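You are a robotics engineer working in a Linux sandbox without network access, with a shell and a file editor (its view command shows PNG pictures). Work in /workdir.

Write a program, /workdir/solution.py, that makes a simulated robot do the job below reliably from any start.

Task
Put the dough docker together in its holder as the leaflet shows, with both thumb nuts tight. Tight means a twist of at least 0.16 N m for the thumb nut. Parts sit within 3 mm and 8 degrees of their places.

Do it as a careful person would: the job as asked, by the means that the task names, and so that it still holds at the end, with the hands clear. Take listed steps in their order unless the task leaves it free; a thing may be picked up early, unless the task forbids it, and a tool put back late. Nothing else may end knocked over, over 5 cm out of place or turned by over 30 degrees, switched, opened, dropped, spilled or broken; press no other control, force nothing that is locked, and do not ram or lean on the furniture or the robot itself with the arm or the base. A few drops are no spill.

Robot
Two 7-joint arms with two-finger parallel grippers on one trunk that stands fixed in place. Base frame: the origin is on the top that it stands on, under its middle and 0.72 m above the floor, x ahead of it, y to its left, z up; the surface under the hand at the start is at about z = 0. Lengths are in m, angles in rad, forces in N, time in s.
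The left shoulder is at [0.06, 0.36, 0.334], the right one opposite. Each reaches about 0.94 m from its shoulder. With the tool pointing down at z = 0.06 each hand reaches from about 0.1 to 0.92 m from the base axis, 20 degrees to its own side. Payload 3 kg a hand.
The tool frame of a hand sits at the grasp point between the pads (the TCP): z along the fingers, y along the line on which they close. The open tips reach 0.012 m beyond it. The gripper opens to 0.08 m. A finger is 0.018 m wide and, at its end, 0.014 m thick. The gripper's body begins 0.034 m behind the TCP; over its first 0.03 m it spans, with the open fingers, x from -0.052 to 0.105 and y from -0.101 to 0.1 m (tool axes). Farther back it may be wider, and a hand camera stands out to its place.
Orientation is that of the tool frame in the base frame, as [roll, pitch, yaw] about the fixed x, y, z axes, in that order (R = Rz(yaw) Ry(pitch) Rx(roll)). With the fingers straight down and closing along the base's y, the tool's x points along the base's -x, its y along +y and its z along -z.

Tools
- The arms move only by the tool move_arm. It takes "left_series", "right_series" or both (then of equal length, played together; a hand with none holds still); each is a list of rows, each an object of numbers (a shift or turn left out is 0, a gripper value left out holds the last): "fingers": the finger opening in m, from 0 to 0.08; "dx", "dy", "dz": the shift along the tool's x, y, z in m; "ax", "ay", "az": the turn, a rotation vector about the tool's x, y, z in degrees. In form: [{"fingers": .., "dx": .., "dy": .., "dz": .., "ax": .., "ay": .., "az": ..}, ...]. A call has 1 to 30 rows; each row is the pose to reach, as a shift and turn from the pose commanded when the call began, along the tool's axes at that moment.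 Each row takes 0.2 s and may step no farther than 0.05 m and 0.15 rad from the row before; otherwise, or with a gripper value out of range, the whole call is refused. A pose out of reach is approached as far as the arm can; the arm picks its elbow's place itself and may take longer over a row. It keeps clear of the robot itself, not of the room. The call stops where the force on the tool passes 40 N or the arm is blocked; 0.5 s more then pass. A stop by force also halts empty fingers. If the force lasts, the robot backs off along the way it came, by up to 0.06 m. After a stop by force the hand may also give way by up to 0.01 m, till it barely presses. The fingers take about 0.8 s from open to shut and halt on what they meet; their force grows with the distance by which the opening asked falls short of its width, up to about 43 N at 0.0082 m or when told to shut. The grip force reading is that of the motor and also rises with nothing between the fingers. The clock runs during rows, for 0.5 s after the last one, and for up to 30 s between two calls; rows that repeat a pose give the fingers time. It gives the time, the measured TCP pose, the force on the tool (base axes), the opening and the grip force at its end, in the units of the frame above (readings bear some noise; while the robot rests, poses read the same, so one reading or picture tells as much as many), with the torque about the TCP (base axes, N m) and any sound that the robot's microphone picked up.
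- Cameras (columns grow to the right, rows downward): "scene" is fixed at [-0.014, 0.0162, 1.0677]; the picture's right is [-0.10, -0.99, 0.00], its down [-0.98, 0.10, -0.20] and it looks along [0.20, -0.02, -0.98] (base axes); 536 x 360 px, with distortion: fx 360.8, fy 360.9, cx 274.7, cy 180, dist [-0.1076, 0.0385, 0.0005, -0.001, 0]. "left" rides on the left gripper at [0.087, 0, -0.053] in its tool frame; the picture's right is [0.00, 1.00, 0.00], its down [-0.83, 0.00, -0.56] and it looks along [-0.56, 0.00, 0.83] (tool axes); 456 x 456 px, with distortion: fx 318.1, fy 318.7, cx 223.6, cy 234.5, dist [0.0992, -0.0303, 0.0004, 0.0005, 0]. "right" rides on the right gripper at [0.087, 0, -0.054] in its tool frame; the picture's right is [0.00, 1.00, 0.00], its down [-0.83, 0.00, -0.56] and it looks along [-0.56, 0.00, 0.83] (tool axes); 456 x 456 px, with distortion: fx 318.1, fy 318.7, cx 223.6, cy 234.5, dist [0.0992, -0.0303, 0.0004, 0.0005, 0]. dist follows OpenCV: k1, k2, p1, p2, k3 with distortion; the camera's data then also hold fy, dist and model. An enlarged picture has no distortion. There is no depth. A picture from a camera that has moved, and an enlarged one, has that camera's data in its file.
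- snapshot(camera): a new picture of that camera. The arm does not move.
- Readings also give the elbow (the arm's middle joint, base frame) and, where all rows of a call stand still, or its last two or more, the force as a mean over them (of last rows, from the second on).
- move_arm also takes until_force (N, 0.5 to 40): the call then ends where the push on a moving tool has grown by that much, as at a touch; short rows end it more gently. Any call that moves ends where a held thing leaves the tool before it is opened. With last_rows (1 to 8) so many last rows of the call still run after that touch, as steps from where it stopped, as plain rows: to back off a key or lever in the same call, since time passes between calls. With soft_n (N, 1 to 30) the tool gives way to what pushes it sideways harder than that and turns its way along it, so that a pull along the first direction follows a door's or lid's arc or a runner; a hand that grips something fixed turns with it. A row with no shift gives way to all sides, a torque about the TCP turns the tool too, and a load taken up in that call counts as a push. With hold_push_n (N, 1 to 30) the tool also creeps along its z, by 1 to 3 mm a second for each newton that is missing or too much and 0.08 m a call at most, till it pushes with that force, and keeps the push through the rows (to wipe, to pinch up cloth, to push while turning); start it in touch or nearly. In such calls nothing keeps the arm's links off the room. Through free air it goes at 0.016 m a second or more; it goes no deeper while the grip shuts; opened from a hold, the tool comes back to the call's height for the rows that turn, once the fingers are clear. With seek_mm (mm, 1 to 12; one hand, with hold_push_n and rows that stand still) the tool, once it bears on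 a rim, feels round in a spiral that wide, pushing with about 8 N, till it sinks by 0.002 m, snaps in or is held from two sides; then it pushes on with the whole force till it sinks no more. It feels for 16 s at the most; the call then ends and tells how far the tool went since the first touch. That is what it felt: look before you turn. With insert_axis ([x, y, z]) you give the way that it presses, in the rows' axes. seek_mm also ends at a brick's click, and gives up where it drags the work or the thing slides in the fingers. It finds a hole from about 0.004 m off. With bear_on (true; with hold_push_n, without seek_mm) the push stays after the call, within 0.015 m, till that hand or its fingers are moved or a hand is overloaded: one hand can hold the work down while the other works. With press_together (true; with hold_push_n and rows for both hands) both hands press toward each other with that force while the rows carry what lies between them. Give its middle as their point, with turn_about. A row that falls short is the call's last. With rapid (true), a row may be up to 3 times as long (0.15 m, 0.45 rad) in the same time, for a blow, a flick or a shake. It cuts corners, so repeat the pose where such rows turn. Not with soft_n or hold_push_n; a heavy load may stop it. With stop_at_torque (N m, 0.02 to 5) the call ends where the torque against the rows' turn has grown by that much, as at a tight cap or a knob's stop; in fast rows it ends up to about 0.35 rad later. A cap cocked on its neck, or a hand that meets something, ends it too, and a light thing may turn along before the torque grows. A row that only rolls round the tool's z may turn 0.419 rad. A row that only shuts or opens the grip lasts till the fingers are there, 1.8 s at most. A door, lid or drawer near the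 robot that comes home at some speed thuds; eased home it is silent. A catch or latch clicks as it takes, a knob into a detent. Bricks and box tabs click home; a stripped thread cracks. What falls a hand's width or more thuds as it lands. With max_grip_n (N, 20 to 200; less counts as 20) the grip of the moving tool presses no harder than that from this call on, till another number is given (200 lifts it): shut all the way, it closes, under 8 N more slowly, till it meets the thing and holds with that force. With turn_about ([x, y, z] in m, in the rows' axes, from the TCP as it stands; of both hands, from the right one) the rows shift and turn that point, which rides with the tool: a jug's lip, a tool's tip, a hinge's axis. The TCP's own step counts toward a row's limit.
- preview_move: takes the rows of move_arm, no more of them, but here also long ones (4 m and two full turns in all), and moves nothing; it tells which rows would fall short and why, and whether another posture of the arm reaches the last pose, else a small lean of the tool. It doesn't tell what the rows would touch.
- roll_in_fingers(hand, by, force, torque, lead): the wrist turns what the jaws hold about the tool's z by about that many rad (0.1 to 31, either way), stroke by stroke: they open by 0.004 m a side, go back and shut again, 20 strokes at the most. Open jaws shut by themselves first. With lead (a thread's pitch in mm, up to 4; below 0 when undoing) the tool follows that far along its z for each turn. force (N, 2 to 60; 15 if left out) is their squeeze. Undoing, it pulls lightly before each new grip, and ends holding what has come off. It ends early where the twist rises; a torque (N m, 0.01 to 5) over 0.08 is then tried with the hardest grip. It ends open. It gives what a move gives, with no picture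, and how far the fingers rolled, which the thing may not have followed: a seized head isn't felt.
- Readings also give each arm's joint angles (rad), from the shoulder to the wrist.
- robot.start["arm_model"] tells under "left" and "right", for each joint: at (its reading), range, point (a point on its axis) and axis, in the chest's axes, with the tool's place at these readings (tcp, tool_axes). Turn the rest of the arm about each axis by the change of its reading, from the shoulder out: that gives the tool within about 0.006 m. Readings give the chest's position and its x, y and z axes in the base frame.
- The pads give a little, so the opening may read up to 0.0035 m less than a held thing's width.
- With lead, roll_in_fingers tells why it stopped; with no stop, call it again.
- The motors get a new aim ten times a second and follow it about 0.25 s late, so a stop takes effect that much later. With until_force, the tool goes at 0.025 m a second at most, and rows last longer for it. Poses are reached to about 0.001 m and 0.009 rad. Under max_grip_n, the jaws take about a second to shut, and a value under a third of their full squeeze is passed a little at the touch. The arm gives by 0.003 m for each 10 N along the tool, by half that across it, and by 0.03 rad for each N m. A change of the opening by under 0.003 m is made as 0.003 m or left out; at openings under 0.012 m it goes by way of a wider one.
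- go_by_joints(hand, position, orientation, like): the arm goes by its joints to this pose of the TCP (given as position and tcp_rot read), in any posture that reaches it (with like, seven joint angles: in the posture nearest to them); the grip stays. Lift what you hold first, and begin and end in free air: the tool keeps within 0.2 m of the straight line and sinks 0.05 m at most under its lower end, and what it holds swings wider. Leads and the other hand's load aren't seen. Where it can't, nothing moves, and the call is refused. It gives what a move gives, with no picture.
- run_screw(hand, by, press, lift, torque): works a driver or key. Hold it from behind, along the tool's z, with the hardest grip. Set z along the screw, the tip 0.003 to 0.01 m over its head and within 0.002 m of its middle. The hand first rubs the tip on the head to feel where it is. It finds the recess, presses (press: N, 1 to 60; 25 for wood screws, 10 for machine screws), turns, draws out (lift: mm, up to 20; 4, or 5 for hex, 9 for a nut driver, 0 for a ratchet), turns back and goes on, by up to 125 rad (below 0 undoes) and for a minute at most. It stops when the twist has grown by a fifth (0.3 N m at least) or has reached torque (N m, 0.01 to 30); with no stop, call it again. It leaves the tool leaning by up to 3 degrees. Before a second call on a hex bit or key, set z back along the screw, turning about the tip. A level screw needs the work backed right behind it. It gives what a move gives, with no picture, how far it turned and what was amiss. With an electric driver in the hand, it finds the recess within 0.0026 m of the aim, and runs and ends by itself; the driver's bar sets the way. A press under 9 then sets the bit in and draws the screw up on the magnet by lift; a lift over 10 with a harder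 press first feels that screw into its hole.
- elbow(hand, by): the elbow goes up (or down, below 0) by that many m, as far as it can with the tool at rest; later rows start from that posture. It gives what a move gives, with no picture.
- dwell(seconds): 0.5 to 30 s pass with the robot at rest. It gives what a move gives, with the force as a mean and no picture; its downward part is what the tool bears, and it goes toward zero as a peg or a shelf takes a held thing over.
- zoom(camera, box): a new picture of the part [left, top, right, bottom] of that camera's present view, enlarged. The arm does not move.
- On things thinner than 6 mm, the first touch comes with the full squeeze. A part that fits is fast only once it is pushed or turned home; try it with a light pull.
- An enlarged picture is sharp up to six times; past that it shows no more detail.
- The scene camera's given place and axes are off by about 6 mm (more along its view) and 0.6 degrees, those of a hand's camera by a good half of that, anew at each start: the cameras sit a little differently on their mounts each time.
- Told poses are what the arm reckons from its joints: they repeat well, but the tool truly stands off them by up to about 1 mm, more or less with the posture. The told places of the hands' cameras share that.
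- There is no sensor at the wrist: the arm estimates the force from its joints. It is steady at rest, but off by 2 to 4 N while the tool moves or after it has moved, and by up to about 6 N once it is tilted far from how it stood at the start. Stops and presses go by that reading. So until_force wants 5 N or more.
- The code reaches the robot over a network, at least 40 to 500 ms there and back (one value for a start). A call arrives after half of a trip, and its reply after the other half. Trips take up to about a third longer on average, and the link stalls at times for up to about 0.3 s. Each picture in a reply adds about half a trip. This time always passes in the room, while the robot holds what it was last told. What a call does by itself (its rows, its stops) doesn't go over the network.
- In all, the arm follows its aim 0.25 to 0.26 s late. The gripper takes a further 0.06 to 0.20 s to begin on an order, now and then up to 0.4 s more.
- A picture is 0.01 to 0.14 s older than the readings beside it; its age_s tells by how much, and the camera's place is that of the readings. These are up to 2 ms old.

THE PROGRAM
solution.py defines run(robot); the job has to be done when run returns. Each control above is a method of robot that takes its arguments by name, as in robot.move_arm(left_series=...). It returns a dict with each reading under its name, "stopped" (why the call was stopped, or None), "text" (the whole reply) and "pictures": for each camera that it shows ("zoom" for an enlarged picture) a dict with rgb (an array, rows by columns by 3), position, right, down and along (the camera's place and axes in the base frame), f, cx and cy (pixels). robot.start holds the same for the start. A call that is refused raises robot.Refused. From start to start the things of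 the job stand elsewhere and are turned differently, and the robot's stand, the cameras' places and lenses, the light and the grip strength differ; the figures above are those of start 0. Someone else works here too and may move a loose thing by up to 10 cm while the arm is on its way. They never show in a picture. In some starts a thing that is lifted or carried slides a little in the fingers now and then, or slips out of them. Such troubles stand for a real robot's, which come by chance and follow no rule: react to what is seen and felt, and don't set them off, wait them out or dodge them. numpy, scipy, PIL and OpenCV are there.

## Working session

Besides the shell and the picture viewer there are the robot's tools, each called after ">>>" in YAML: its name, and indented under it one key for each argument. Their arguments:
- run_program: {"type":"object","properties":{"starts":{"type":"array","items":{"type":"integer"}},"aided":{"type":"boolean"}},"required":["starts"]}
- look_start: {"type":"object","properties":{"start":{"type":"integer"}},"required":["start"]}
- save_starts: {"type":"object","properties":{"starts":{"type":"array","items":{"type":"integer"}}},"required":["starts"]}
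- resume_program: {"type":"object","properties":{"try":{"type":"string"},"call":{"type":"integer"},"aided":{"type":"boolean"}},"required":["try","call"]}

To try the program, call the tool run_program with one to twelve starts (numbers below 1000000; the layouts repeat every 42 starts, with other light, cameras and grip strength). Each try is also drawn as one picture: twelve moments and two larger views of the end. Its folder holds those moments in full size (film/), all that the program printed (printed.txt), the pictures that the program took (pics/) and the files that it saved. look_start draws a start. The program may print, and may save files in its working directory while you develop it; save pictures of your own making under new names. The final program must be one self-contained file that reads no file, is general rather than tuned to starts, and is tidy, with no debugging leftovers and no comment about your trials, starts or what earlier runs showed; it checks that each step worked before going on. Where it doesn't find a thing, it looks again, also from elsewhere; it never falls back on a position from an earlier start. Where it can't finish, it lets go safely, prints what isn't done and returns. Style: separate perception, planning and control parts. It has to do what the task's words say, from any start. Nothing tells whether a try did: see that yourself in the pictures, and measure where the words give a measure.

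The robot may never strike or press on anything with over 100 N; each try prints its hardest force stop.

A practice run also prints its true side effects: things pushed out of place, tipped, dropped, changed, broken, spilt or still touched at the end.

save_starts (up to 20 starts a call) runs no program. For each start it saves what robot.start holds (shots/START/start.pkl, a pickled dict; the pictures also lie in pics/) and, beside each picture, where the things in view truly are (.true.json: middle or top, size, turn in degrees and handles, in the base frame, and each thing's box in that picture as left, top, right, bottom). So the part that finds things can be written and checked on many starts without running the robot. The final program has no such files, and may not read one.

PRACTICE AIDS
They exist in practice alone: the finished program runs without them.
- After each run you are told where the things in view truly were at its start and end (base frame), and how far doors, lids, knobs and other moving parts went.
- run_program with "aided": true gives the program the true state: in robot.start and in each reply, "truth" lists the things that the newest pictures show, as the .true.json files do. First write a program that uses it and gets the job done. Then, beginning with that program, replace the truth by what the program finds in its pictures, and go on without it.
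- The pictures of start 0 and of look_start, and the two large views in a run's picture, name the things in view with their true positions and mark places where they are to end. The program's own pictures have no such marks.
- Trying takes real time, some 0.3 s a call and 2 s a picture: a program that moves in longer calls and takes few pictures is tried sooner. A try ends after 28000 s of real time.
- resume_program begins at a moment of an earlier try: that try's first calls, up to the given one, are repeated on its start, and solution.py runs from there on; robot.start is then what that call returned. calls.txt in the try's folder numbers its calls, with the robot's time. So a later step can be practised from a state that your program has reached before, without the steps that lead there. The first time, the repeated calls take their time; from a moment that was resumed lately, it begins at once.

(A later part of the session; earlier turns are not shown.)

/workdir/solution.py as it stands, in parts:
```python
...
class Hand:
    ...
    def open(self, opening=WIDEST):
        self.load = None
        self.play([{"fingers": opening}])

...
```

>>> run_program:
  starts: [86,87,88,89,90,91,92,93,94,95]
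  aided: false

```text
start 86: the program ran to its end; ended at 1101 s after 774 calls; force stops 0; side effects: none; picture: runs/041_start86/film.png
truly, at the start (base frame, m): brass collar middle [0.284, -0.269, 0.005], turned -45.0 degrees; pin wheel middle [0.249, 0.173, 0.005], turned 86.0 degrees; red spacer middle [0.182, -0.22, 0.005], turned 32.0 degrees; pin wheel middle [0.526, 0.188, 0.005], turned 18.0 degrees; red spacer middle [0.175, 0.166, 0.005], turned 54.0 degrees; pin wheel middle [0.392, 0.196, 0.005], turned -64.0 degrees; pin wheel middle [0.185, -0.057, 0.005], turned 116.0 degrees; pin wheel middle [0.451, 0.326, 0.005], turned -78.0 degrees; pin wheel middle [0.107, 0.117, 0.005], turned 7.0 degrees; side plate middle [0.446, -0.099, 0.005], turned -77.0 degrees; thumb nut middle [0.359, -0.039, 0.008], turned -41.0 degrees; thumb nut middle [0.343, -0.097, 0.008], turned 34.0 degrees; docker leaflet middle [0.622, -0.181, 0.12], turned -91.0 degrees; oil cruet middle [0.425, 0.42, 0.063], turned -85.0 degrees; docker frame middle [0.374, 0.07, 0.086], turned -90.0 degrees; vinegar cruet middle [0.425, 0.505, 0.063], turned -94.0 degrees
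truly, at the end (base frame, m): pin wheel middle [0.28, 0.071, 0.032], turned 30.0 degrees; pin wheel middle [0.281, 0.07, 0.108], turned 30.0 degrees; pin wheel middle [0.281, 0.07, 0.07], turned -30.0 degrees; pin wheel middle [0.281, 0.071, 0.051], turned 75.0 degrees; pin wheel middle [0.281, 0.07, 0.126], turned -165.0 degrees; pin wheel middle [0.28, 0.071, 0.089], turned -15.0 degrees; brass collar middle [0.281, 0.07, 0.135], turned 99.0 degrees; side plate middle [0.307, 0.07, 0.148], turned -90.0 degrees; thumb nut middle [0.332, 0.07, 0.161], turned -140.0 degrees; thumb nut middle [0.28, 0.071, 0.161], turned 12.0 degrees; docker frame middle [0.374, 0.07, 0.086], turned -90.0 degrees
A nut is tight with 0.22 N m.
A nut is tight with 0.18 N m.

start 87: the program ran to its end; ended at 1095 s after 739 calls; force stops 0; side effects: none; picture: runs/041_start87/film.png
truly, at the start (base frame, m): brass collar middle [0.313, -0.146, 0.005], turned -124.0 degrees; pin wheel middle [0.108, 0.035, 0.005], turned -16.0 degrees; red spacer middle [0.108, 0.131, 0.005], turned 166.0 degrees; pin wheel middle [0.066, 0.2, 0.005], turned 93.0 degrees; red spacer middle [0.213, -0.046, 0.005], turned 118.0 degrees; pin wheel middle [0.258, 0.171, 0.005], turned 105.0 degrees; red spacer middle [0.259, -0.241, 0.005], turned -108.0 degrees; pin wheel middle [0.298, 0.272, 0.005], turned -64.0 degrees; red spacer middle [0.361, 0.173, 0.005], turned 135.0 degrees; pin wheel middle [0.447, 0.128, 0.005], turned 37.0 degrees; red spacer middle [0.251, -0.151, 0.005], turned -104.0 degrees; pin wheel middle [0.605, 0.164, 0.005], turned -93.0 degrees; brass collar middle [0.174, 0.128, 0.005], turned 24.0 degrees; side plate middle [0.385, -0.123,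 0.005], turned -12.0 degrees; thumb nut middle [0.123, -0.09, 0.008], turned -22.0 degrees; thumb nut middle [0.38, -0.21, 0.008], turned 69.0 degrees
truly, at the end (base frame, m): pin wheel middle [0.23, 0.021, 0.07], turned -32.0 degrees; pin wheel middle [0.23, 0.02, 0.089], turned -165.0 degrees; pin wheel middle [0.23, 0.02, 0.108], turned 87.0 degrees; pin wheel middle [0.23, 0.02, 0.126], turned -76.0 degrees; side plate middle [0.256, 0.021, 0.148], turned 89.0 degrees; thumb nut middle [0.282, 0.02, 0.161], turned -7.0 degrees; thumb nut middle [0.23, 0.021, 0.161], turned 40.0 degrees; docker frame middle [0.324, 0.02, 0.086], turned -90.0 degrees; parmesan jar middle [0.205, 0.455, 0.043], turned -84.0 degrees; oregano jar middle [0.29, 0.455, 0.043], turned -96.0 degrees
A nut is tight with 0.32 N m.
A nut is tight with 0.24 N m.

start 88: the program ran to its end; ended at 1305 s after 780 calls; force stops 0; side effects: none; picture: runs/041_start88/film.png
truly, at the start (base frame, m): brass collar middle [0.098, -0.159, 0.005], turned 143.0 degrees; pin wheel middle [0.454, 0.053, 0.005], turned 57.0 degrees; red spacer middle [0.21, -0.141, 0.005], turned 55.0 degrees; pin wheel middle [0.166, 0.001, 0.005], turned 164.0 degrees; red spacer middle [0.125, -0.264, 0.005], turned 0.0 degrees; pin wheel middle [0.498, 0.188, 0.005], turned -28.0 degrees; red spacer middle [0.346, -0.311, 0.005], turned -70.0 degrees; pin wheel middle [0.315, 0.105, 0.005], turned 62.0 degrees; red spacer middle [0.255, -0.263, 0.005], turned -29.0 degrees; pin wheel middle [0.354, 0.247, 0.005], turned -3.0 degrees; red spacer middle [0.26, -0.192, 0.005], turned -114.0 degrees; pin wheel middle [0.429, -0.133, 0.005], turned -87.0 degrees; brass collar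 middle [0.525, 0.096, 0.005], turned 101.0 degrees; side plate middle [0.438, -0.212, 0.005], turned -78.0 degrees; thumb nut middle [0.183, 0.149, 0.008], turned 150.0 degrees; thumb nut middle [0.323, -0.105, 0.008], turned 12.0 degrees
truly, at the end (base frame, m): pin wheel middle [0.279, -0.029, 0.089], turned 134.0 degrees; pin wheel middle [0.28, -0.029, 0.032], turned -31.0 degrees; pin wheel middle [0.28, -0.029, 0.126], turned -15.0 degrees; pin wheel middle [0.28, -0.029, 0.051], turned 134.0 degrees; pin wheel middle [0.28, -0.029, 0.108], turned -61.0 degrees; pin wheel middle [0.28, -0.029, 0.07], turned 149.0 degrees; brass collar middle [0.28, -0.029, 0.135], turned 156.0 degrees; side plate middle [0.306, -0.029, 0.148], turned -91.0 degrees; thumb nut middle [0.332, -0.03, 0.161], turned 114.0 degrees; thumb nut middle [0.28, -0.029, 0.161], turned 117.0 degrees; docker frame middle [0.373, -0.03, 0.086], turned -90.0 degrees; chilli jar middle [0.255, 0.32, 0.043], turned -92.0 degrees; oil cruet middle [0.425, 0.32, 0.063], turned -85.0 degrees; parmesan jar middle [0.255, 0.405, 0.043], turned -84.0 degrees; oregano jar middle [0.34, 0.405, 0.043], turned -96.0 degrees
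A nut is tight with 0.29 N m.
A nut is tight with 0.26 N m.

start 89: the program ran to its end; ended at 1013 s after 776 calls; force stops 0; side effects: none; picture: runs/041_start89/film.png
truly, at the start (base frame, m): brass collar middle [0.398, -0.113, 0.005], turned -164.0 degrees; pin wheel middle [0.204, 0.264, 0.005], turned -15.0 degrees; red spacer middle [0.265, -0.013, 0.005], turned -160.0 degrees; pin wheel middle [0.173, 0.007, 0.005], turned 93.0 degrees; red spacer middle [0.403, -0.169, 0.005], turned -151.0 degrees; pin wheel middle [0.351, 0.182, 0.005], turned 115.0 degrees; red spacer middle [0.189, 0.124, 0.005], turned 88.0 degrees; pin wheel middle [0.258, 0.163, 0.005], turned -15.0 degrees; red spacer middle [0.165, -0.12, 0.005], turned 10.0 degrees; pin wheel middle [0.569, 0.103, 0.005], turned -170.0 degrees; red spacer middle [0.302, -0.159, 0.005], turned -162.0 degrees; pin wheel middle [0.446, 0.215, 0.005], turned -169.0 degrees; brass collar middle [0.52, 0.187, 0.005], turned 76.0 degrees; side plate middle [0.35, -0.238, 0.005], turned -95.0 degrees; thumb nut middle [0.347, -0.095, 0.008], turned -139.0 degrees; thumb nut middle [0.254, -0.085, 0.008], turned -67.0 degrees
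truly, at the end (base frame, m): pin wheel middle [0.28, 0.071, 0.089], turned -165.0 degrees; pin wheel middle [0.279, 0.071, 0.051], turned 45.0 degrees; pin wheel middle [0.279, 0.071, 0.07], turned 60.0 degrees; pin wheel middle [0.279, 0.071, 0.032], turned -179.0 degrees; pin wheel middle [0.28, 0.071, 0.126], turned -75.0 degrees; pin wheel middle [0.28, 0.071, 0.108], turned 180.0 degrees; brass collar middle [0.28, 0.071, 0.135], turned 66.0 degrees; side plate middle [0.306, 0.071, 0.148], turned -91.0 degrees; thumb nut middle [0.28, 0.071, 0.161], turned -163.0 degrees; thumb nut middle [0.332, 0.07, 0.161], turned -91.0 degrees; docker frame middle [0.373, 0.07, 0.086], turned -90.0 degrees; chilli jar middle [0.255, 0.42, 0.043], turned -92.0 degrees; oil cruet middle [0.425, 0.42, 0.063], turned -85.0 degrees; parmesan jar middle [0.255, 0.505, 0.043], turned -84.0 degrees
A nut is tight with 0.17 N m.
A nut is tight with 0.21 N m.

start 90: the program ran to its end; ended at 1516 s after 817 calls; force stops 0; side effects: none; picture: runs/041_start90/film.png
truly, at the start (base frame, m): brass collar middle [0.365, -0.09, 0.005], turned -50.0 degrees; pin wheel middle [0.179, 0.306, 0.005], turned 95.0 degrees; red spacer middle [0.317, 0.227, 0.005], turned -79.0 degrees; pin wheel middle [0.175, 0.212, 0.005], turned -76.0 degrees; red spacer middle [0.267, -0.027, 0.005], turned 35.0 degrees; pin wheel middle [0.136, 0.044, 0.005], turned 130.0 degrees; red spacer middle [0.471, -0.031, 0.005], turned 127.0 degrees; pin wheel middle [0.551, 0.136, 0.005], turned 172.0 degrees; red spacer middle [0.364, 0.22, 0.005], turned -120.0 degrees; pin wheel middle [0.44, 0.185, 0.005], turned 153.0 degrees; red spacer middle [0.287, 0.182,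 0.005], turned 159.0 degrees; pin wheel middle [0.492, 0.296, 0.005], turned 61.0 degrees; brass collar middle [0.404, -0.177, 0.005], turned -14.0 degrees; side plate middle [0.264, -0.152, 0.005], turned -9.0 degrees; thumb nut middle [0.183, -0.068, 0.008], turned 33.0 degrees; thumb nut middle [0.173, 0.116, 0.008], turned 82.0 degrees
truly, at the end (base frame, m): brass collar middle [0.279, 0.07, 0.024], turned -72.0 degrees; pin wheel middle [0.279, 0.071, 0.07], turned -1.0 degrees; red spacer middle [0.279, 0.071, 0.079], turned 30.0 degrees; pin wheel middle [0.28, 0.07, 0.032], turned 149.0 degrees; red spacer middle [0.279, 0.071, 0.061], turned 20.0 degrees; pin wheel middle [0.279, 0.071, 0.089], turned -166.0 degrees; red spacer middle [0.279, 0.071, 0.117], turned 157.0 degrees; pin wheel middle [0.279, 0.071, 0.126], turned -46.0 degrees; red spacer middle [0.279, 0.071, 0.098], turned -119.0 degrees; pin wheel middle [0.279, 0.071, 0.051], turned -76.0 degrees; red spacer middle [0.279, 0.071, 0.042], turned 101.0 degrees; pin wheel middle [0.279, 0.071, 0.108], turned 119.0 degrees; brass collar middle [0.279, 0.071, 0.135], turned -24.0 degrees; side plate middle [0.305, 0.07, 0.148], turned 90.0 degrees; thumb nut middle [0.279, 0.071, 0.161], turned 7.0 degrees; thumb nut middle [0.331, 0.07, 0.161], turned 54.0 degrees
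the wheel slipped out of the right hand
the wheel slipped out of the left hand
the wheel slipped out of the left hand
A nut is tight with 0.28 N m.
A nut is tight with 0.23 N m.

start 91: the program ran to its end; ended at 1214 s after 847 calls; force stops 0; side effects: none; picture: runs/041_start91/film.png
truly, at the start (base frame, m): brass collar middle [0.178, 0.05, 0.005], turned -130.0 degrees; pin wheel middle [0.261, 0.086, 0.005], turned -13.0 degrees; red spacer middle [0.062, -0.181, 0.005], turned -98.0 degrees; pin wheel middle [0.125, 0.132, 0.005], turned 120.0 degrees; red spacer middle [0.064, -0.086, 0.005], turned 62.0 degrees; pin wheel middle [0.222, -0.152, 0.005], turned 81.0 degrees; red spacer middle [0.421, -0.114, 0.005], turned 24.0 degrees; pin wheel middle [0.409, 0.17, 0.005], turned 40.0 degrees; red spacer middle [0.409, -0.327, 0.005], turned -56.0 degrees; pin wheel middle [0.367, 0.068, 0.005], turned -118.0 degrees; red spacer middle [0.268, -0.263, 0.005], turned -25.0 degrees; pin wheel middle [0.572, 0.234, 0.005], turned -52.0 degrees; brass collar middle [0.515, 0.017, 0.005], turned -8.0 degrees; side plate middle [0.35, -0.157, 0.005], turned -87.0 degrees; thumb nut middle [0.317, -0.223, 0.008], turned -27.0 degrees; thumb nut middle [0.074, -0.133, 0.008], turned 20.0 degrees
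truly, at the end (base frame, m): pin wheel middle [0.279, -0.029, 0.032], turned -90.0 degrees; pin wheel middle [0.28, -0.029, 0.089], turned 104.0 degrees; pin wheel middle [0.279, -0.029, 0.07], turned 90.0 degrees; pin wheel middle [0.28, -0.029, 0.108], turned 0.0 degrees; pin wheel middle [0.279, -0.029, 0.051], turned -16.0 degrees; pin wheel middle [0.28, -0.029, 0.126], turned -46.0 degrees; brass collar middle [0.28, -0.029, 0.135], turned -84.0 degrees; side plate middle [0.306, -0.029, 0.148], turned -91.0 degrees; thumb nut middle [0.331, -0.03, 0.161], turned -51.0 degrees; thumb nut middle [0.279, -0.029, 0.161], turned -7.0 degrees; docker frame middle [0.373, -0.03, 0.086], turned -90.0 degrees; chilli jar middle [0.255, 0.32, 0.043], turned -92.0 degrees; garlic jar middle [0.34, 0.32, 0.043], turned -88.0 degrees; oil cruet middle [0.425, 0.32, 0.063], turned -85.0 degrees; parmesan jar middle [0.255, 0.405, 0.043], turned -84.0 degrees
A nut is tight with 0.17 N m.
A nut is tight with 0.20 N m.

start 92: the program ran to its end; ended at 760 s after 427 calls; force stops 0; side effects: none; picture: runs/041_start92/film.png
truly, at the start (base frame, m): brass collar middle [0.447, -0.13, 0.005], turned 61.0 degrees; pin wheel middle [0.188, -0.183, 0.005], turned -169.0 degrees; red spacer middle [0.135, 0.041, 0.005], turned -53.0 degrees; pin wheel middle [0.162, 0.232, 0.005], turned -115.0 degrees; red spacer middle [0.182, 0.017, 0.005], turned -74.0 degrees; pin wheel middle [0.56, 0.013, 0.005], turned -113.0 degrees; red spacer middle [0.217, 0.093, 0.005], turned 9.0 degrees; pin wheel middle [0.139, -0.09, 0.005], turned -29.0 degrees; red spacer middle [0.166, 0.132, 0.005], turned 62.0 degrees; pin wheel middle [0.449, 0.09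, 0.005], turned 78.0 degrees; red spacer middle [0.306, -0.297, 0.005], turned 171.0 degrees; pin wheel middle [0.433, 0.22, 0.005], turned 21.0 degrees; brass collar middle [0.328, 0.052, 0.005], turned 160.0 degrees; side plate middle [0.411, -0.261, 0.005], turned -40.0 degrees; thumb nut middle [0.352, -0.18, 0.008], turned 168.0 degrees; thumb nut middle [0.275, -0.215, 0.008], turned 40.0 degrees
truly, at the end (base frame, m): brass collar middle [0.447, -0.13, 0.005], turned 61.0 degrees; pin wheel middle [0.28, -0.031, 0.051], turned -164.0 degrees; red spacer middle [0.28, -0.031, 0.079], turned 69.0 degrees; pin wheel middle [0.192, 0.346, 0.005], turned -116.0 degrees; pin wheel middle [0.28, -0.031, 0.089], turned -14.0 degrees; red spacer middle [0.28, -0.031, 0.061], turned -50.0 degrees; pin wheel middle [0.281, -0.031, 0.032], turned 0.0 degrees; red spacer middle [0.281, -0.031, 0.098], turned 64.0 degrees; pin wheel middle [0.281, -0.031, 0.07], turned 151.0 degrees; red spacer middle [0.28, -0.031, 0.117], turned 171.0 degrees; pin wheel middle [0.28, -0.031, 0.108], turned -89.0 degrees; side plate middle [0.411, -0.261, 0.005], turned -40.0 degrees; thumb nut middle [0.352, -0.18, 0.008], turned 168.0 degrees; thumb nut middle [0.275, -0.215, 0.008], turned 40.0 degrees; chilli jar middle [0.255, 0.32, 0.043], turned -92.0 degrees; garlic jar middle [0.34, 0.32, 0.043], turned -88.0 degrees
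the wheel slipped out of the right hand
Not done, because no wheel could be picked up. Still to do: wheel, collar, plate, nut, nut.

start 93: the program ran to its end; ended at 1184 s after 739 calls; force stops 0; side effects: none; picture: runs/041_start93/film.png
truly, at the start (base frame, m): brass collar middle [0.298, -0.256, 0.005], turned -74.0 degrees; pin wheel middle [0.496, 0.233, 0.005], turned -67.0 degrees; red spacer middle [0.245, -0.135, 0.005], turned -34.0 degrees; pin wheel middle [0.104, 0.207, 0.005], turned -79.0 degrees; red spacer middle [0.388, -0.251, 0.005], turned 80.0 degrees; pin wheel middle [0.119, 0.106, 0.005], turned -87.0 degrees; red spacer middle [0.085, -0.127, 0.005], turned 178.0 degrees; pin wheel middle [0.335, 0.24, 0.005], turned -35.0 degrees; red spacer middle [0.251, -0.212, 0.005], turned -132.0 degrees; pin wheel middle [0.24, 0.116, 0.005], turned -78.0 degrees; red spacer middle [0.331, -0.051, 0.005], turned -145.0 degrees; pin wheel middle [0.461, 0.129, 0.005], turned -172.0 degrees; brass collar middle [0.286, -0.087, 0.005], turned -81.0 degrees; side plate middle [0.399, -0.117, 0.005], turned 153.0 degrees; thumb nut middle [0.211, -0.06, 0.008], turned -57.0 degrees; thumb nut middle [0.155, -0.076, 0.008], turned -99.0 degrees
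truly, at the end (base frame, m): brass collar middle [0.229, 0.02, 0.135], turned -75.0 degrees; pin wheel middle [0.229, 0.02, 0.126], turned -76.0 degrees; pin wheel middle [0.229, 0.02, 0.07], turned 179.0 degrees; pin wheel middle [0.229, 0.02, 0.051], turned -106.0 degrees; pin wheel middle [0.229, 0.02, 0.089], turned -105.0 degrees; pin wheel middle [0.229, 0.021, 0.032], turned 120.0 degrees; pin wheel middle [0.229, 0.02, 0.108], turned -91.0 degrees; side plate middle [0.255, 0.021, 0.148], turned -90.0 degrees; thumb nut middle [0.229, 0.021, 0.161], turned 45.0 degrees; thumb nut middle [0.281, 0.02, 0.161], turned -165.0 degrees; docker frame middle [0.323, 0.02, 0.086], turned -90.0 degrees; parmesan jar middle [0.205, 0.455, 0.043], turned -84.0 degrees
A nut is tight with 0.32 N m.
A nut is tight with 0.28 N m.

start 94: the program ran to its end; ended at 1485 s after 817 calls; force stops 0; side effects: none; picture: runs/041_start94/film.png
truly, at the start (base frame, m): brass collar middle [0.115, -0.02, 0.005], turned 43.0 degrees; pin wheel middle [0.62, 0.005, 0.005], turned -164.0 degrees; red spacer middle [0.305, -0.09, 0.005], turned 28.0 degrees; pin wheel middle [0.148, 0.236, 0.005], turned 68.0 degrees; red spacer middle [0.152, 0.062, 0.005], turned 61.0 degrees; pin wheel middle [0.29, 0.075, 0.005], turned -118.0 degrees; red spacer middle [0.124, -0.102, 0.005], turned -121.0 degrees; pin wheel middle [0.398, 0.212, 0.005], turned 134.0 degrees; red spacer middle [0.199, -0.291, 0.005], turned -86.0 degrees; pin wheel middle [0.43, 0.086, 0.005], turned 160.0 degrees; red spacer middle [0.311, -0.163, 0.005], turned 89.0 degrees; pin wheel middle [0.199, -0.123, 0.005], turned -27.0 degrees; brass collar middle [0.275, 0.153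, 0.005], turned -143.0 degrees; side plate middle [0.371, -0.133, 0.005], turned 20.0 degrees; thumb nut middle [0.066, -0.124, 0.008], turned -145.0 degrees; thumb nut middle [0.307, -0.264, 0.008], turned 44.0 degrees
truly, at the end (base frame, m): brass collar middle [0.28, -0.029, 0.135], turned -3.0 degrees; pin wheel middle [0.28, -0.03, 0.126], turned -166.0 degrees; pin wheel middle [0.28, -0.029, 0.108], turned -31.0 degrees; pin wheel middle [0.28, -0.029, 0.089], turned 45.0 degrees; pin wheel middle [0.28, -0.03, 0.07], turned -121.0 degrees; side plate middle [0.305, -0.029, 0.148], turned -90.0 degrees; thumb nut middle [0.28, -0.029, 0.161], turned -158.0 degrees; thumb nut middle [0.332, -0.03, 0.161], turned 20.0 degrees; docker frame middle [0.373, -0.03, 0.086], turned -90.0 degrees; oil cruet middle [0.425, 0.32, 0.063], turned -85.0 degrees; parmesan jar middle [0.255, 0.405, 0.043], turned -84.0 degrees
A nut is tight with 0.27 N m.
A nut is tight with 0.24 N m.

start 95: the program ran to its end; ended at 1147 s after 694 calls; force stops 0; side effects: none; picture: runs/041_start95/film.png
truly, at the start (base frame, m): brass collar middle [0.353, -0.232, 0.005], turned 0.0 degrees; pin wheel middle [0.159, 0.01, 0.005], turned 0.0 degrees; red spacer middle [0.532, -0.022, 0.005], turned 70.0 degrees; pin wheel middle [0.234, 0.238, 0.005], turned 47.0 degrees; red spacer middle [0.368, -0.125, 0.005], turned 161.0 degrees; pin wheel middle [0.271, 0.136, 0.005], turned 92.0 degrees; red spacer middle [0.286, -0.18, 0.005], turned 90.0 degrees; pin wheel middle [0.653, 0.068, 0.005], turned 171.0 degrees; red spacer middle [0.369, -0.318, 0.005], turned 78.0 degrees; pin wheel middle [0.415, 0.094, 0.005], turned -65.0 degrees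; red spacer middle [0.378, -0.179, 0.005], turned -12.0 degrees; pin wheel middle [0.371, 0.202, 0.005], turned -98.0 degrees; brass collar middle [0.167, -0.225, 0.005], turned -125.0 degrees; side plate middle [0.288, -0.123, 0.005], turned -62.0 degrees; thumb nut middle [0.435, -0.347, 0.008], turned 20.0 degrees; thumb nut middle [0.269, 0.03, 0.008], turned 81.0 degrees
truly, at the end (base frame, m): pin wheel middle [0.281, -0.029, 0.032], turned -60.0 degrees; red spacer middle [0.28, -0.03, 0.098], turned 111.0 degrees; pin wheel middle [0.281, -0.03, 0.108], turned 30.0 degrees; pin wheel middle [0.281, -0.029, 0.051], turned 104.0 degrees; pin wheel middle [0.28, -0.029, 0.126], turned 165.0 degrees; red spacer middle [0.28, -0.03, 0.117], turned 76.0 degrees; pin wheel middle [0.281, -0.03, 0.07], turned 0.0 degrees; pin wheel middle [0.28, -0.029, 0.089], turned -165.0 degrees; brass collar middle [0.281, -0.03, 0.135], turned 20.0 degrees; side plate middle [0.307, -0.029, 0.148], turned -90.0 degrees; thumb nut middle [0.281, -0.03, 0.161], turned -9.0 degrees; thumb nut middle [0.333, -0.03, 0.161], turned 175.0 degrees; docker frame middle [0.374, -0.03, 0.086], turned -90.0 degrees; docker leaflet middle [0.619, -0.284, 0.12], turned -91.0 degrees
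the collar slipped out of the left hand
A nut is tight with 0.25 N m.
A nut is tight with 0.24 N m.
```

View /workdir/runs/041_start92/film.png

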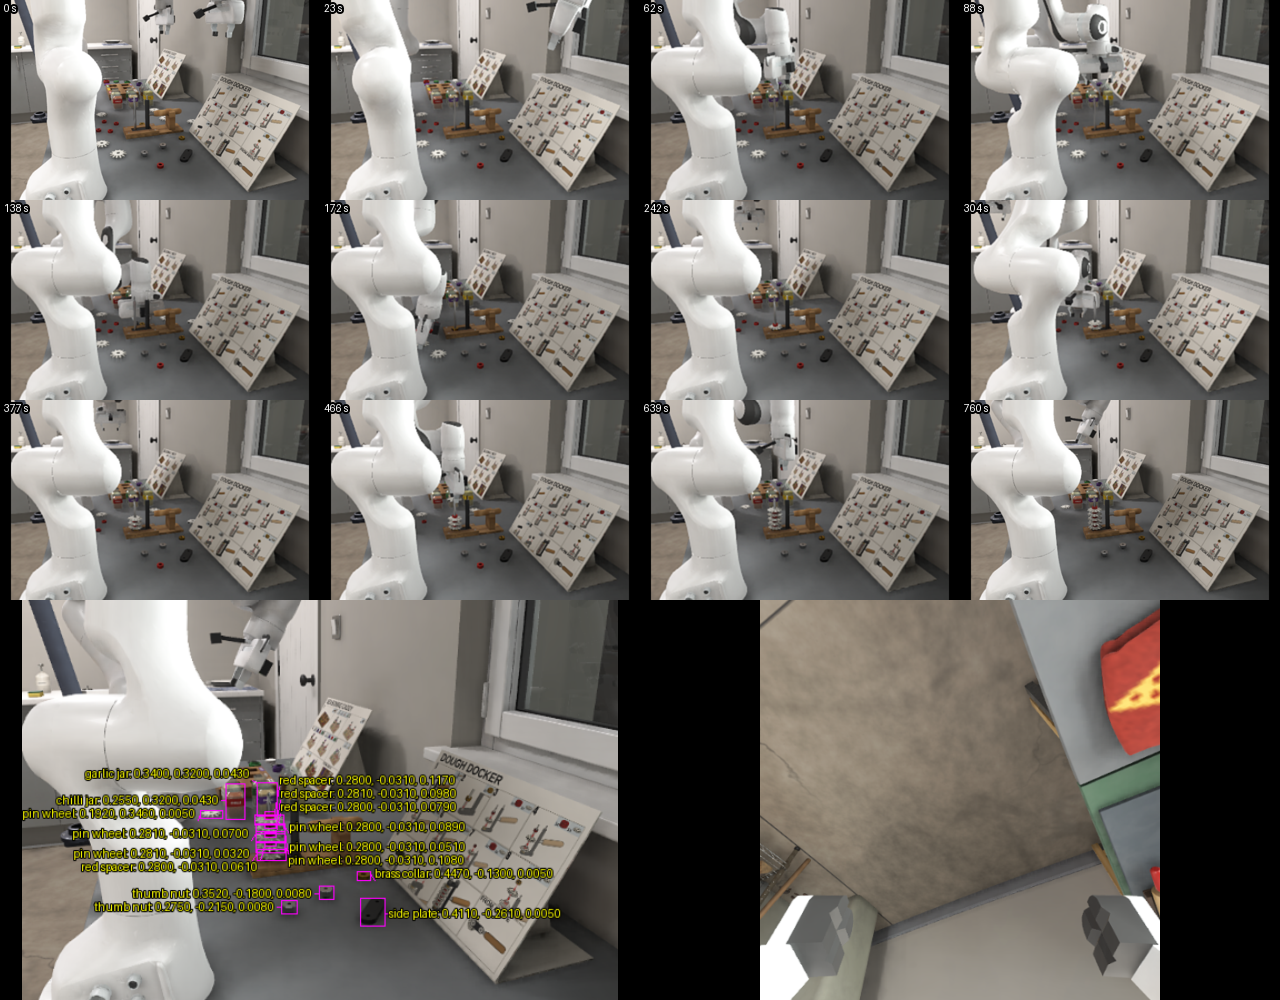

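```bash
cd /workdir; cp -r src src_bak_1538; cp solution.py sol_041.py; python3 - <<'E'
L=[l.split() for l in open('/workdir/runs/041_start92/calls.txt')]
s=''
for l in L:
    if not l or not l[0].isdigit(): print(l); continue
    c={'zoom':'Z','move_arm':'m','go_by_joints':'G'}.get(l[3],'?')
    if int(l[0])%50==0: s+='\n[%s %ss]'%(l[0],l[1])
    s+=c
print(s)
E
ls runs/041_start92/pics/*.png | tail -32 | xargs -n1 basename | tr '\n' ' '; sed -n '/^def plan_grasps/,/^def plan_arc/p' src/e_plan.py
```

```text
GGmGmZmZmZGZmZmZGZmZmZGGGGGmGmZmZmZGZmZmZGZmZmZGm
[50 53.2s]ZmZmZmZmZmZmGGGGGGmZmZmZmZmZmZmGGGGGGZmZmmmGZZmZmm
[100 151.0s]mmmmmmZmGmZmZmmmmGZZmZmmmmmZZmGGGGGGZmZmmmGZZmZmmm
[150 227.8s]mmZZmGGGGGGmZmZmmmmGZZmZmmmmmmmmZZmGGGGGGZmZmmmGZZ
[200 314.9s]mZmmmmmmmmZZmGGGGGGZmZmmmGZZmZmmmmmmmmZZmGGGGGGmZm
[250 394.4s]ZmmmmGZZmZmmmmmmmmmmmmmmZZmGGGGGGZmZmmmGZZmZmmmmmZ
[300 471.6s]ZmGGGGGGmZmZmmmmGZZmZmmmmmmmZZmGmZmZmmmmmmZmGmZmZm
[350 566.6s]mmmmZmGmZGZmZmmmGZZmZmmmmmZZmGGGGGGZmZmmmGZZmZmmmm
[400 649.6s]mZZmGZmZmZGZmZmZGZmZmZGZmZmZ
377_zoom.png 385_zoom.png 389_zoom.png 391_zoom.png 397_zoom.png 402_zoom.png 404_zoom.png 406_zoom.png 411_zoom.png 412_zoom.png 414_zoom.png 420_zoom.png 422_zoom.png 430_zoom.png 432_zoom.png 438_zoom.png 439_zoom.png 441_zoom.png 447_zoom.png 448_zoom.png 452_zoom.png 454_zoom.png 456_zoom.png 458_zoom.png 460_zoom.png 462_zoom.png 465_zoom.png 467_zoom.png 469_zoom.png 471_zoom.png 473_zoom.png 475_zoom.png def plan_grasps(part, models, rooms, failed, strain):
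    """Ways to take a part, leaving out those like any that failed; each costs its side's strain more.

    Where an upright hand is cramped, it tilts, takes the plate near an end, or stands aside with
    its fingers wide open, so that they sweep the part to their middle as they close.
    """
    if part.astray:
        return [grasp for grasp in stray_grasps(part, models, rooms) if not any(map(grasp.is_like, failed))]
    width, height = WIDTHS[part.kind], 0.005 if part.kind == "nut" else 0.0015
    sweep = (WIDEST - width - SPARE_OPENING) / 2
    ends = part.pose @ np.outer((-0.024, 0, 0.024) if part.kind == "plate" else (0,), (1, 0, 0))
    steep, middle = (0, -25, -18, -10, 30, 44), [part.pose.t]
    tiers = ((middle, (0,), 0, 0, 24, 0.0), (middle, (14,), 0, 0, 24, 0.35), (middle, (0, 14), sweep, 0, 24, 0.6),
             (ends, steep, 0, 0, 24, 0.9), (ends, steep, sweep, 0, 24, 1.2),
             (ends, (-30, 48), sweep + 0.003, 0, 72, 4.0),
             (ends, (-30, -25, -18), sweep, 0.004, 72, 5.0))
    grasps = []
    for points, tilts, aside, ahead, count, extra in tiers:
        poses = [tips_at(point, yaw, tilt * DEG, height, offset, ahead) for point in points
                 for yaw in grasp_yaws(part, count) for tilt in tilts for offset in {-aside, aside}]
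        for side in rooms:
            if not any(grasp.cost < extra + strain[side] for grasp in grasps):
                for grasp in rate_reaches(side, models[side], rooms[side], poses,
                                          WIDEST if aside else width + SPARE_OPENING, width):
                    grasp.cost += extra + strain[side] + 0.4 * abs(tilt_of(grasp.pose))
                    if not any(map(grasp.is_like, failed)):
                        grasps.append(grasp)
    return grasps


def openness(part, place, room, models):
    """How well a part could be taken at a place: the room of an upright hand, less for a place close to the robot."""
    shaft = np.vstack([HAND_BODY[::2] - (0, 0, rise) for rise in (0, 0.1, 0.2)])
    free = room.around([tips_at(place, yaw, 0.0, 0.002) for yaw in grasp_yaws(part)], shaft).max()
    shoulder = min(apart(place, model.points[0]) for model in models.values())
    return min(free, 0.03) - 0.5 * max(0.0, 0.16 - place[0]) - 0.5 * max(0.0, 0.2 - shoulder)


def free_shifts(part, room, ahead):
    """The shifts by which a part can slide this way. It may shove loose parts that it touches already."""
    block, found = block_of(part), []
    middles = part.pose @ np.outer(np.linspace(-1, 1, 5) * block.half[0], (1, 0, 0)) - 4 * MM * UP
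    firm = [other for other in room.blocks if not other.loose or other.distance(middles).min() > block.radius]
    for shift in np.outer((0.02, 0.04, 0.06, 0.08), ahead):
        if (Room(firm, room.columns).distance(middles + shift).min() < block.radius + 0.004
                or (part.pose.t + shift)[0] < min(part.pose.t[0], 0.08)):
            break
        found.append(shift)
    return found


def pushing_poses(part, yaw, opening):
    """Tool poses that stand behind a part with the closed fingertips, or with one of the open ones."""
    block, ahead = block_of(part), turn(yaw * UP)[:, 0]
    behind = block.radius + block.half[0] * abs(ahead @ part.pose.R[:, 0]) + PUSH_GAP
    aside, thick = (opening / 2 + 0.007, 0.007) if opening else (0.0, 0.014)
    poses = [tips_at(part.pose.t - (behind + half) * ahead, yaw + quarter * np.pi / 2, tilt * DEG, 0.002, offset)
             for quarter, half in enumerate((0.01, thick) * 2) for tilt in (0, -14, -25, 20, 40)
             for offset in {-aside, aside}]
    return [pose for pose in poses if block.distance(pose @ finger_points(opening, opening)).min() > 1 * MM]


def plan_rake(part, shift, models, rooms, failed):
    """The best way to draw a part along under a fingertip, as a reach and a shift that bears down, or None."""
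    def edge_on(point, yaw, tilt, aside):
        R = pointing_down(yaw, tilt)
        return Pose(point - R @ (-0.009 * np.sign(tilt), aside, FINGER_TIP), R)

    finger, ahead = WIDEST / 2 + 0.007, shift / np.linalg.norm(shift)
    for share in (0.0, 0.4, 0.7):
        point = part.middle + share * part.shape.radius * MM * ahead + 1 * MM * UP
        for opening, asides in ((0.0, (0.0, -0.007, 0.007)), (WIDEST, (-finger, finger))):
            poses = [edge_on(point, yaw, tilt, aside) for yaw in np.arange(24) * np.pi / 12
                     for tilt in SOME_TILTS for aside in asides]
            rakes = [rake for side in rooms
                     for rake in rate_reaches(side, models[side], rooms[side], poses, opening, opening)
                     if not any(map(rake.is_like, failed))]
            rakes.sort(key=lambda rake: rake.cost + 50 * apart(rake.pose @ (FINGER_TIP * UP), point))
            for rake in rakes[:12]:
                way = [rake.pose.shifted(shift / 2), rake.pose.shifted(shift + 4 * MM * ahead)]
                model, room = models[rake.side], rooms[rake.side]
                if part.astray or len(rate_reaches(rake.side, model, room, way, opening, opening)) == 2:
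                    return rake, shift - 3 * MM * UP
    return None


def off_holder(part, frame):
    """The shift that brings a part off the holder, to the nearer side."""
    aside = (frame.inverse() @ part.middle)[1]
    return np.sign(aside) * max(0.02, HOLDER[1] + part.shape.reach * MM - abs(aside)) * turn(frame.yaw * UP)[:, 1]


def plan_slide(part, models, rooms, failed, least_gain):
    """The best way to drag, push or rake a part to a more open place, as a reach and the hand's shift, or None."""
    def best_two(reaches):
        return sorted((reach for reach in reaches if not any(map(reach.is_like, failed))),
                      key=lambda reach: reach.cost)[:2]

    def gain(shift):
        return np.diff([openness(part, part.pose.t + share * shift, rooms[SIDES[0]], models) for share in (0, 1)])[0]

    grasps, slides, gainful = plan_grasps(part, models, rooms, failed, dict.fromkeys(SIDES, 0.0)), [], []
    for yaw in part.pose.yaw + np.arange(12) * np.pi / 6:
        ahead = turn(yaw * UP)[:, 0]
        shifts = free_shifts(part, rooms[SIDES[0]], ahead)
        gains = [gain(shift) for shift in shifts]
        if max(gains, default=-1) <= least_gain:
            continue
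        gainful.append((max(gains), shifts[np.argmax(gains)]))
        for side, room in rooms.items():
            pushes = [push for opening in (0.0, WIDEST) for push
                      in rate_reaches(side, models[side], room, pushing_poses(part, yaw, opening), opening, opening)]
            for reach in best_two(grasp for grasp in grasps if grasp.side == side) + best_two(pushes):
                run_up = PUSH_GAP * (not reach.closes) * ahead
                stops = [reach.pose.shifted(shift + run_up + 2 * MM * ahead) for shift in shifts]
                way, cost = rate_reaches(side, models[side], room, stops, reach.opening, reach.width), reach.cost
                for stop, wanted, shift, gained in zip(way, stops, shifts, gains):
                    if stop.pose is not wanted:
                        break
                    cost = max(cost, stop.cost)
                    if gained > least_gain:
                        slides.append((cost + (not reach.closes) - 150 * gained, reach, shift + run_up))
    for gained, shift in sorted(gainful, key=lambda option: -option[0])[:3] * (not grasps):
        rake = plan_rake(part, shift * min(1.0, 0.04 / np.linalg.norm(shift)), models, rooms, failed)
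        if rake:
            slides.append((rake[0].cost + 3 - 150 * gained, *rake))
            break
    return min(slides, key=lambda slide: slide[0])[1:] if slides else None


def plan_arc(model, pose, angles):
```

```bash
cd /workdir; python3 - <<'E'
import glob,cv2,json,numpy as np
fs=[f for f in sorted(glob.glob('/workdir/runs/041_start92/pics/*.png')) if 372<=int(f.split('/')[-1][:3])<=414 or int(f.split('/')[-1][:3]) in (452,458,465,471)]
ims=[]
for f in fs:
    im=cv2.resize(cv2.imread(f),(320,320)); j=json.load(open(f[:-4]+'.json'))
    cv2.putText(im,f.split('/')[-1][:3]+' '+str(np.round(j['position'],2).tolist()),(3,14),0,0.5,(0,255,0),1); ims.append(im)
while len(ims)%4: ims.append(ims[0]*0)
cv2.imwrite('/tmp/a.png',np.vstack([np.hstack(ims[i:i+4]) for i in range(0,len(ims),4)])); print(len(fs))
E
sed -n '/^    def close_on/,/^    def put_down/p' src/g_job.py; sed -n 330,356p runs/041_start92/calls.txt | tr '\n' ';'
```

```text
16
    def close_on(self, part, planned, grasp):
        """Grips a part with a grasp made for it at the pose `planned`. Returns whether it is between the fingers."""
        hand = self.bench.hands[grasp.side]
        if not hand.sink(backed_off(follow(grasp.pose, part, planned), grasp.pose.t[2] + 0.03), grasp.opening):
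            self.failed.append(grasp)
            return False
        if not self.measure(hand, part):
            self.forget(part)
            if any(np.linalg.norm(grasp.pose.t - other.pose.t) < 0.02 for other in self.failed):
                self.bench.examine(part.kind, part.middle)
            self.failed.append(grasp)
            return False
        if part.pose.R[:, 2] @ planned.R[:, 2] < 0.9:
            return False
        pose = follow(grasp.pose, part, planned)
        hand.feel(backed_off(pose, pose.t[2] + 0.022), pose)
        if hand.is_at(pose, 2.5 * MM):
            hand.grip()
            if hand.holds(part.kind) or (part.kind == "wheel" and not is_upright(pose) and hand.width > 0.03):
                return True
            hand.open(grasp.opening)
        part.snags += 1
        if part.snags > 1 or not (hand.stopped or hand.is_at(pose, 0.005)):
            self.failed.append(grasp)
        return False

    def slide(self, part, planned, reach, shift):
        """Drags, pushes or rakes a part to where there is room to take it."""
        hand, pose = self.bench.hands[reach.side], follow(reach.pose, part, planned)
        rakes = shift[2] < -1 * MM
        if reach.closes:
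            ready = self.close_on(part, planned, reach)
        else:
            hand.open(reach.opening)
            ready = hand.sink(backed_off(pose, block_of(part).top + 0.02)) and (hand.feel(pose, force=6) or rakes)
            self.failed.append(reach)
        if ready:
            start = hand.pose
            if not hand.feel(start.shifted(shift * (0.1, 0.1, 1)), start.shifted(shift), force=25 if rakes else 12):
                self.failed.append(reach)
            part.pose = part.pose.shifted((hand.pose.t - start.t) * (1, 1, 0))
            part.slides += 1
            if reach.closes:
                hand.open(reach.opening)
            elif not rakes:
                hand.move(hand.pose.shifted(-0.004 * shift / np.linalg.norm(shift)))
            if rakes or part.astray:
                self.forget(part)

    def put_down(self, hand, held):
330 525.7 s move_arm;331 528.8 s go_by_joints;332 531.0 s move_arm;333 531.1 s zoom;334 536.4 s move_arm;335 536.5 s zoom;336 538.7 s move_arm;337 540.3 s move_arm;338 543.5 s move_arm;339 544.6 s move_arm;340 546.6 s move_arm;341 547.7 s move_arm;342 547.8 s zoom;343 550.6 s move_arm;344 554.8 s go_by_joints;345 557.0 s move_arm;346 557.1 s zoom;347 562.7 s move_arm;348 562.8 s zoom;349 565.0 s move_arm;350 566.6 s move_arm;351 568.5 s move_arm;352 569.8 s move_arm;353 570.8 s move_arm;354 570.9 s zoom;355 573.9 s move_arm;356 575.6 s go_by_joints;
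```

View /tmp/a.png

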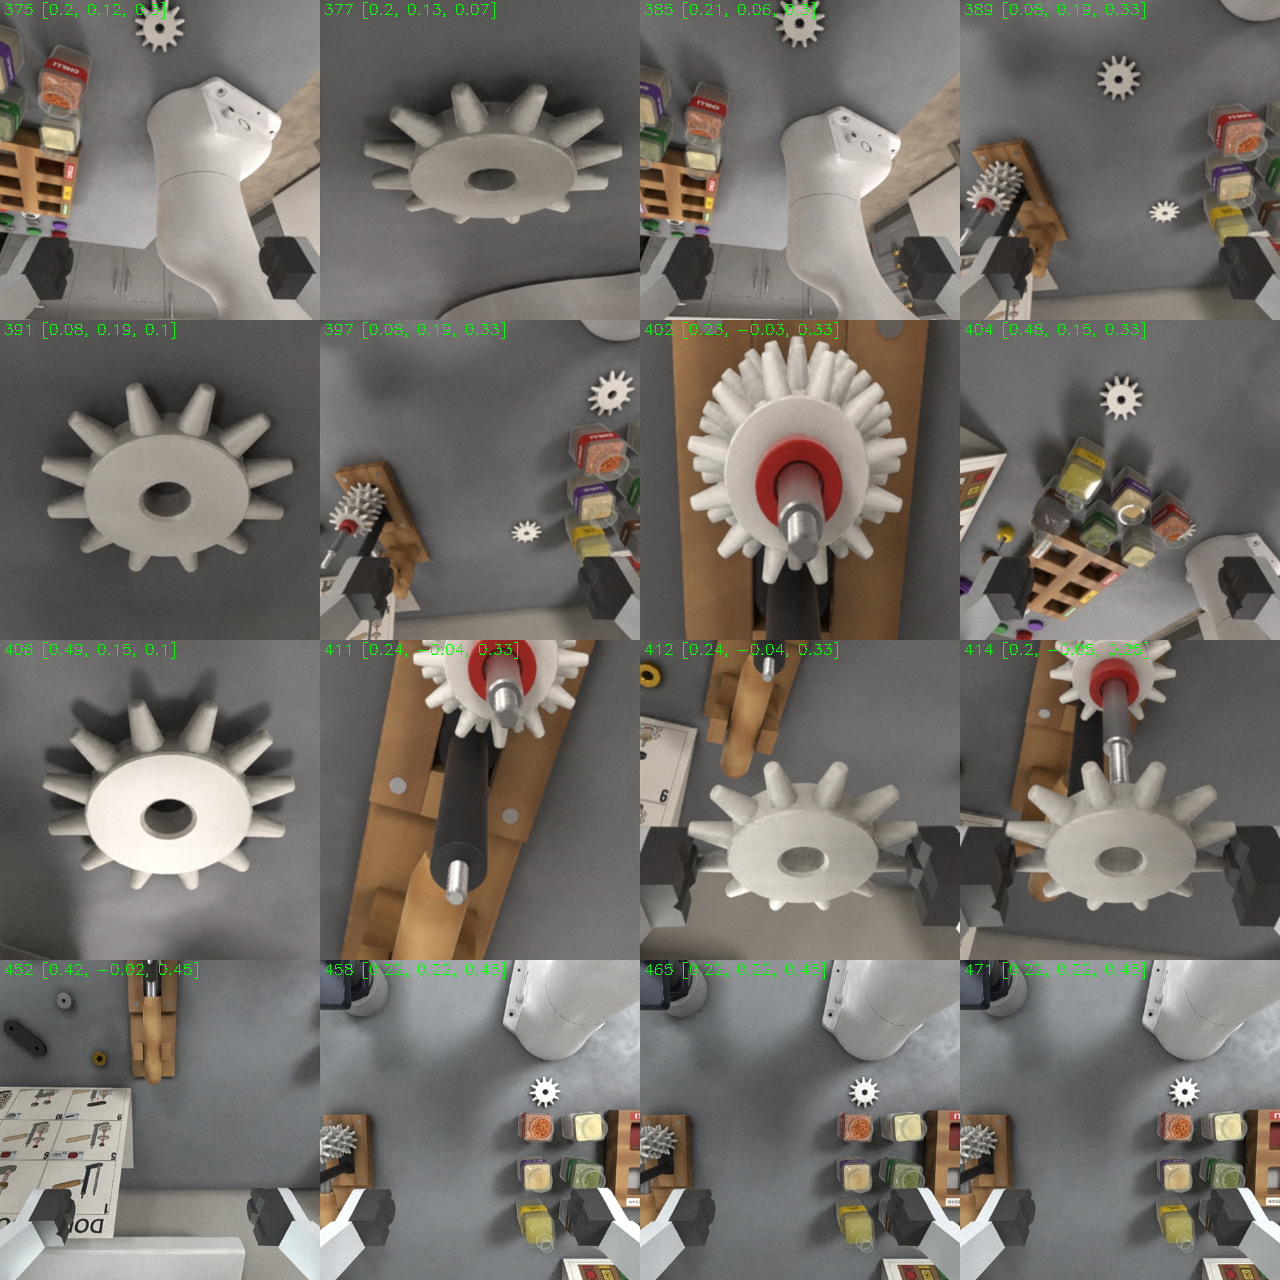

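```bash
cd /workdir; python3 - <<'E'
import glob,cv2,json,numpy as np
rows=[]
for s in (87,94):
    d='/workdir/runs/041_start%d'%s
    film=cv2.imread(d+'/film.png'); rows.append(film[600:1000,:1280])
    print(s,[f.split('/')[-1] for f in sorted(glob.glob(d+'/film/*'))][-3:], [l for l in open(d+'/calls.txt')][-1])
cv2.imwrite('/tmp/a.png',np.vstack(rows))
E
cat resume.json 2>/dev/null | head -c 400
```

```text
87 ['09_835s.png', '10_975s.png', '11_1095s.png'] 739 1095.0 s go_by_joints

94 ['09_1065s.png', '10_1244s.png', '11_1485s.png'] 817 1485.0 s go_by_joints

{"run":"032_start8","start":8,"done":11}
```

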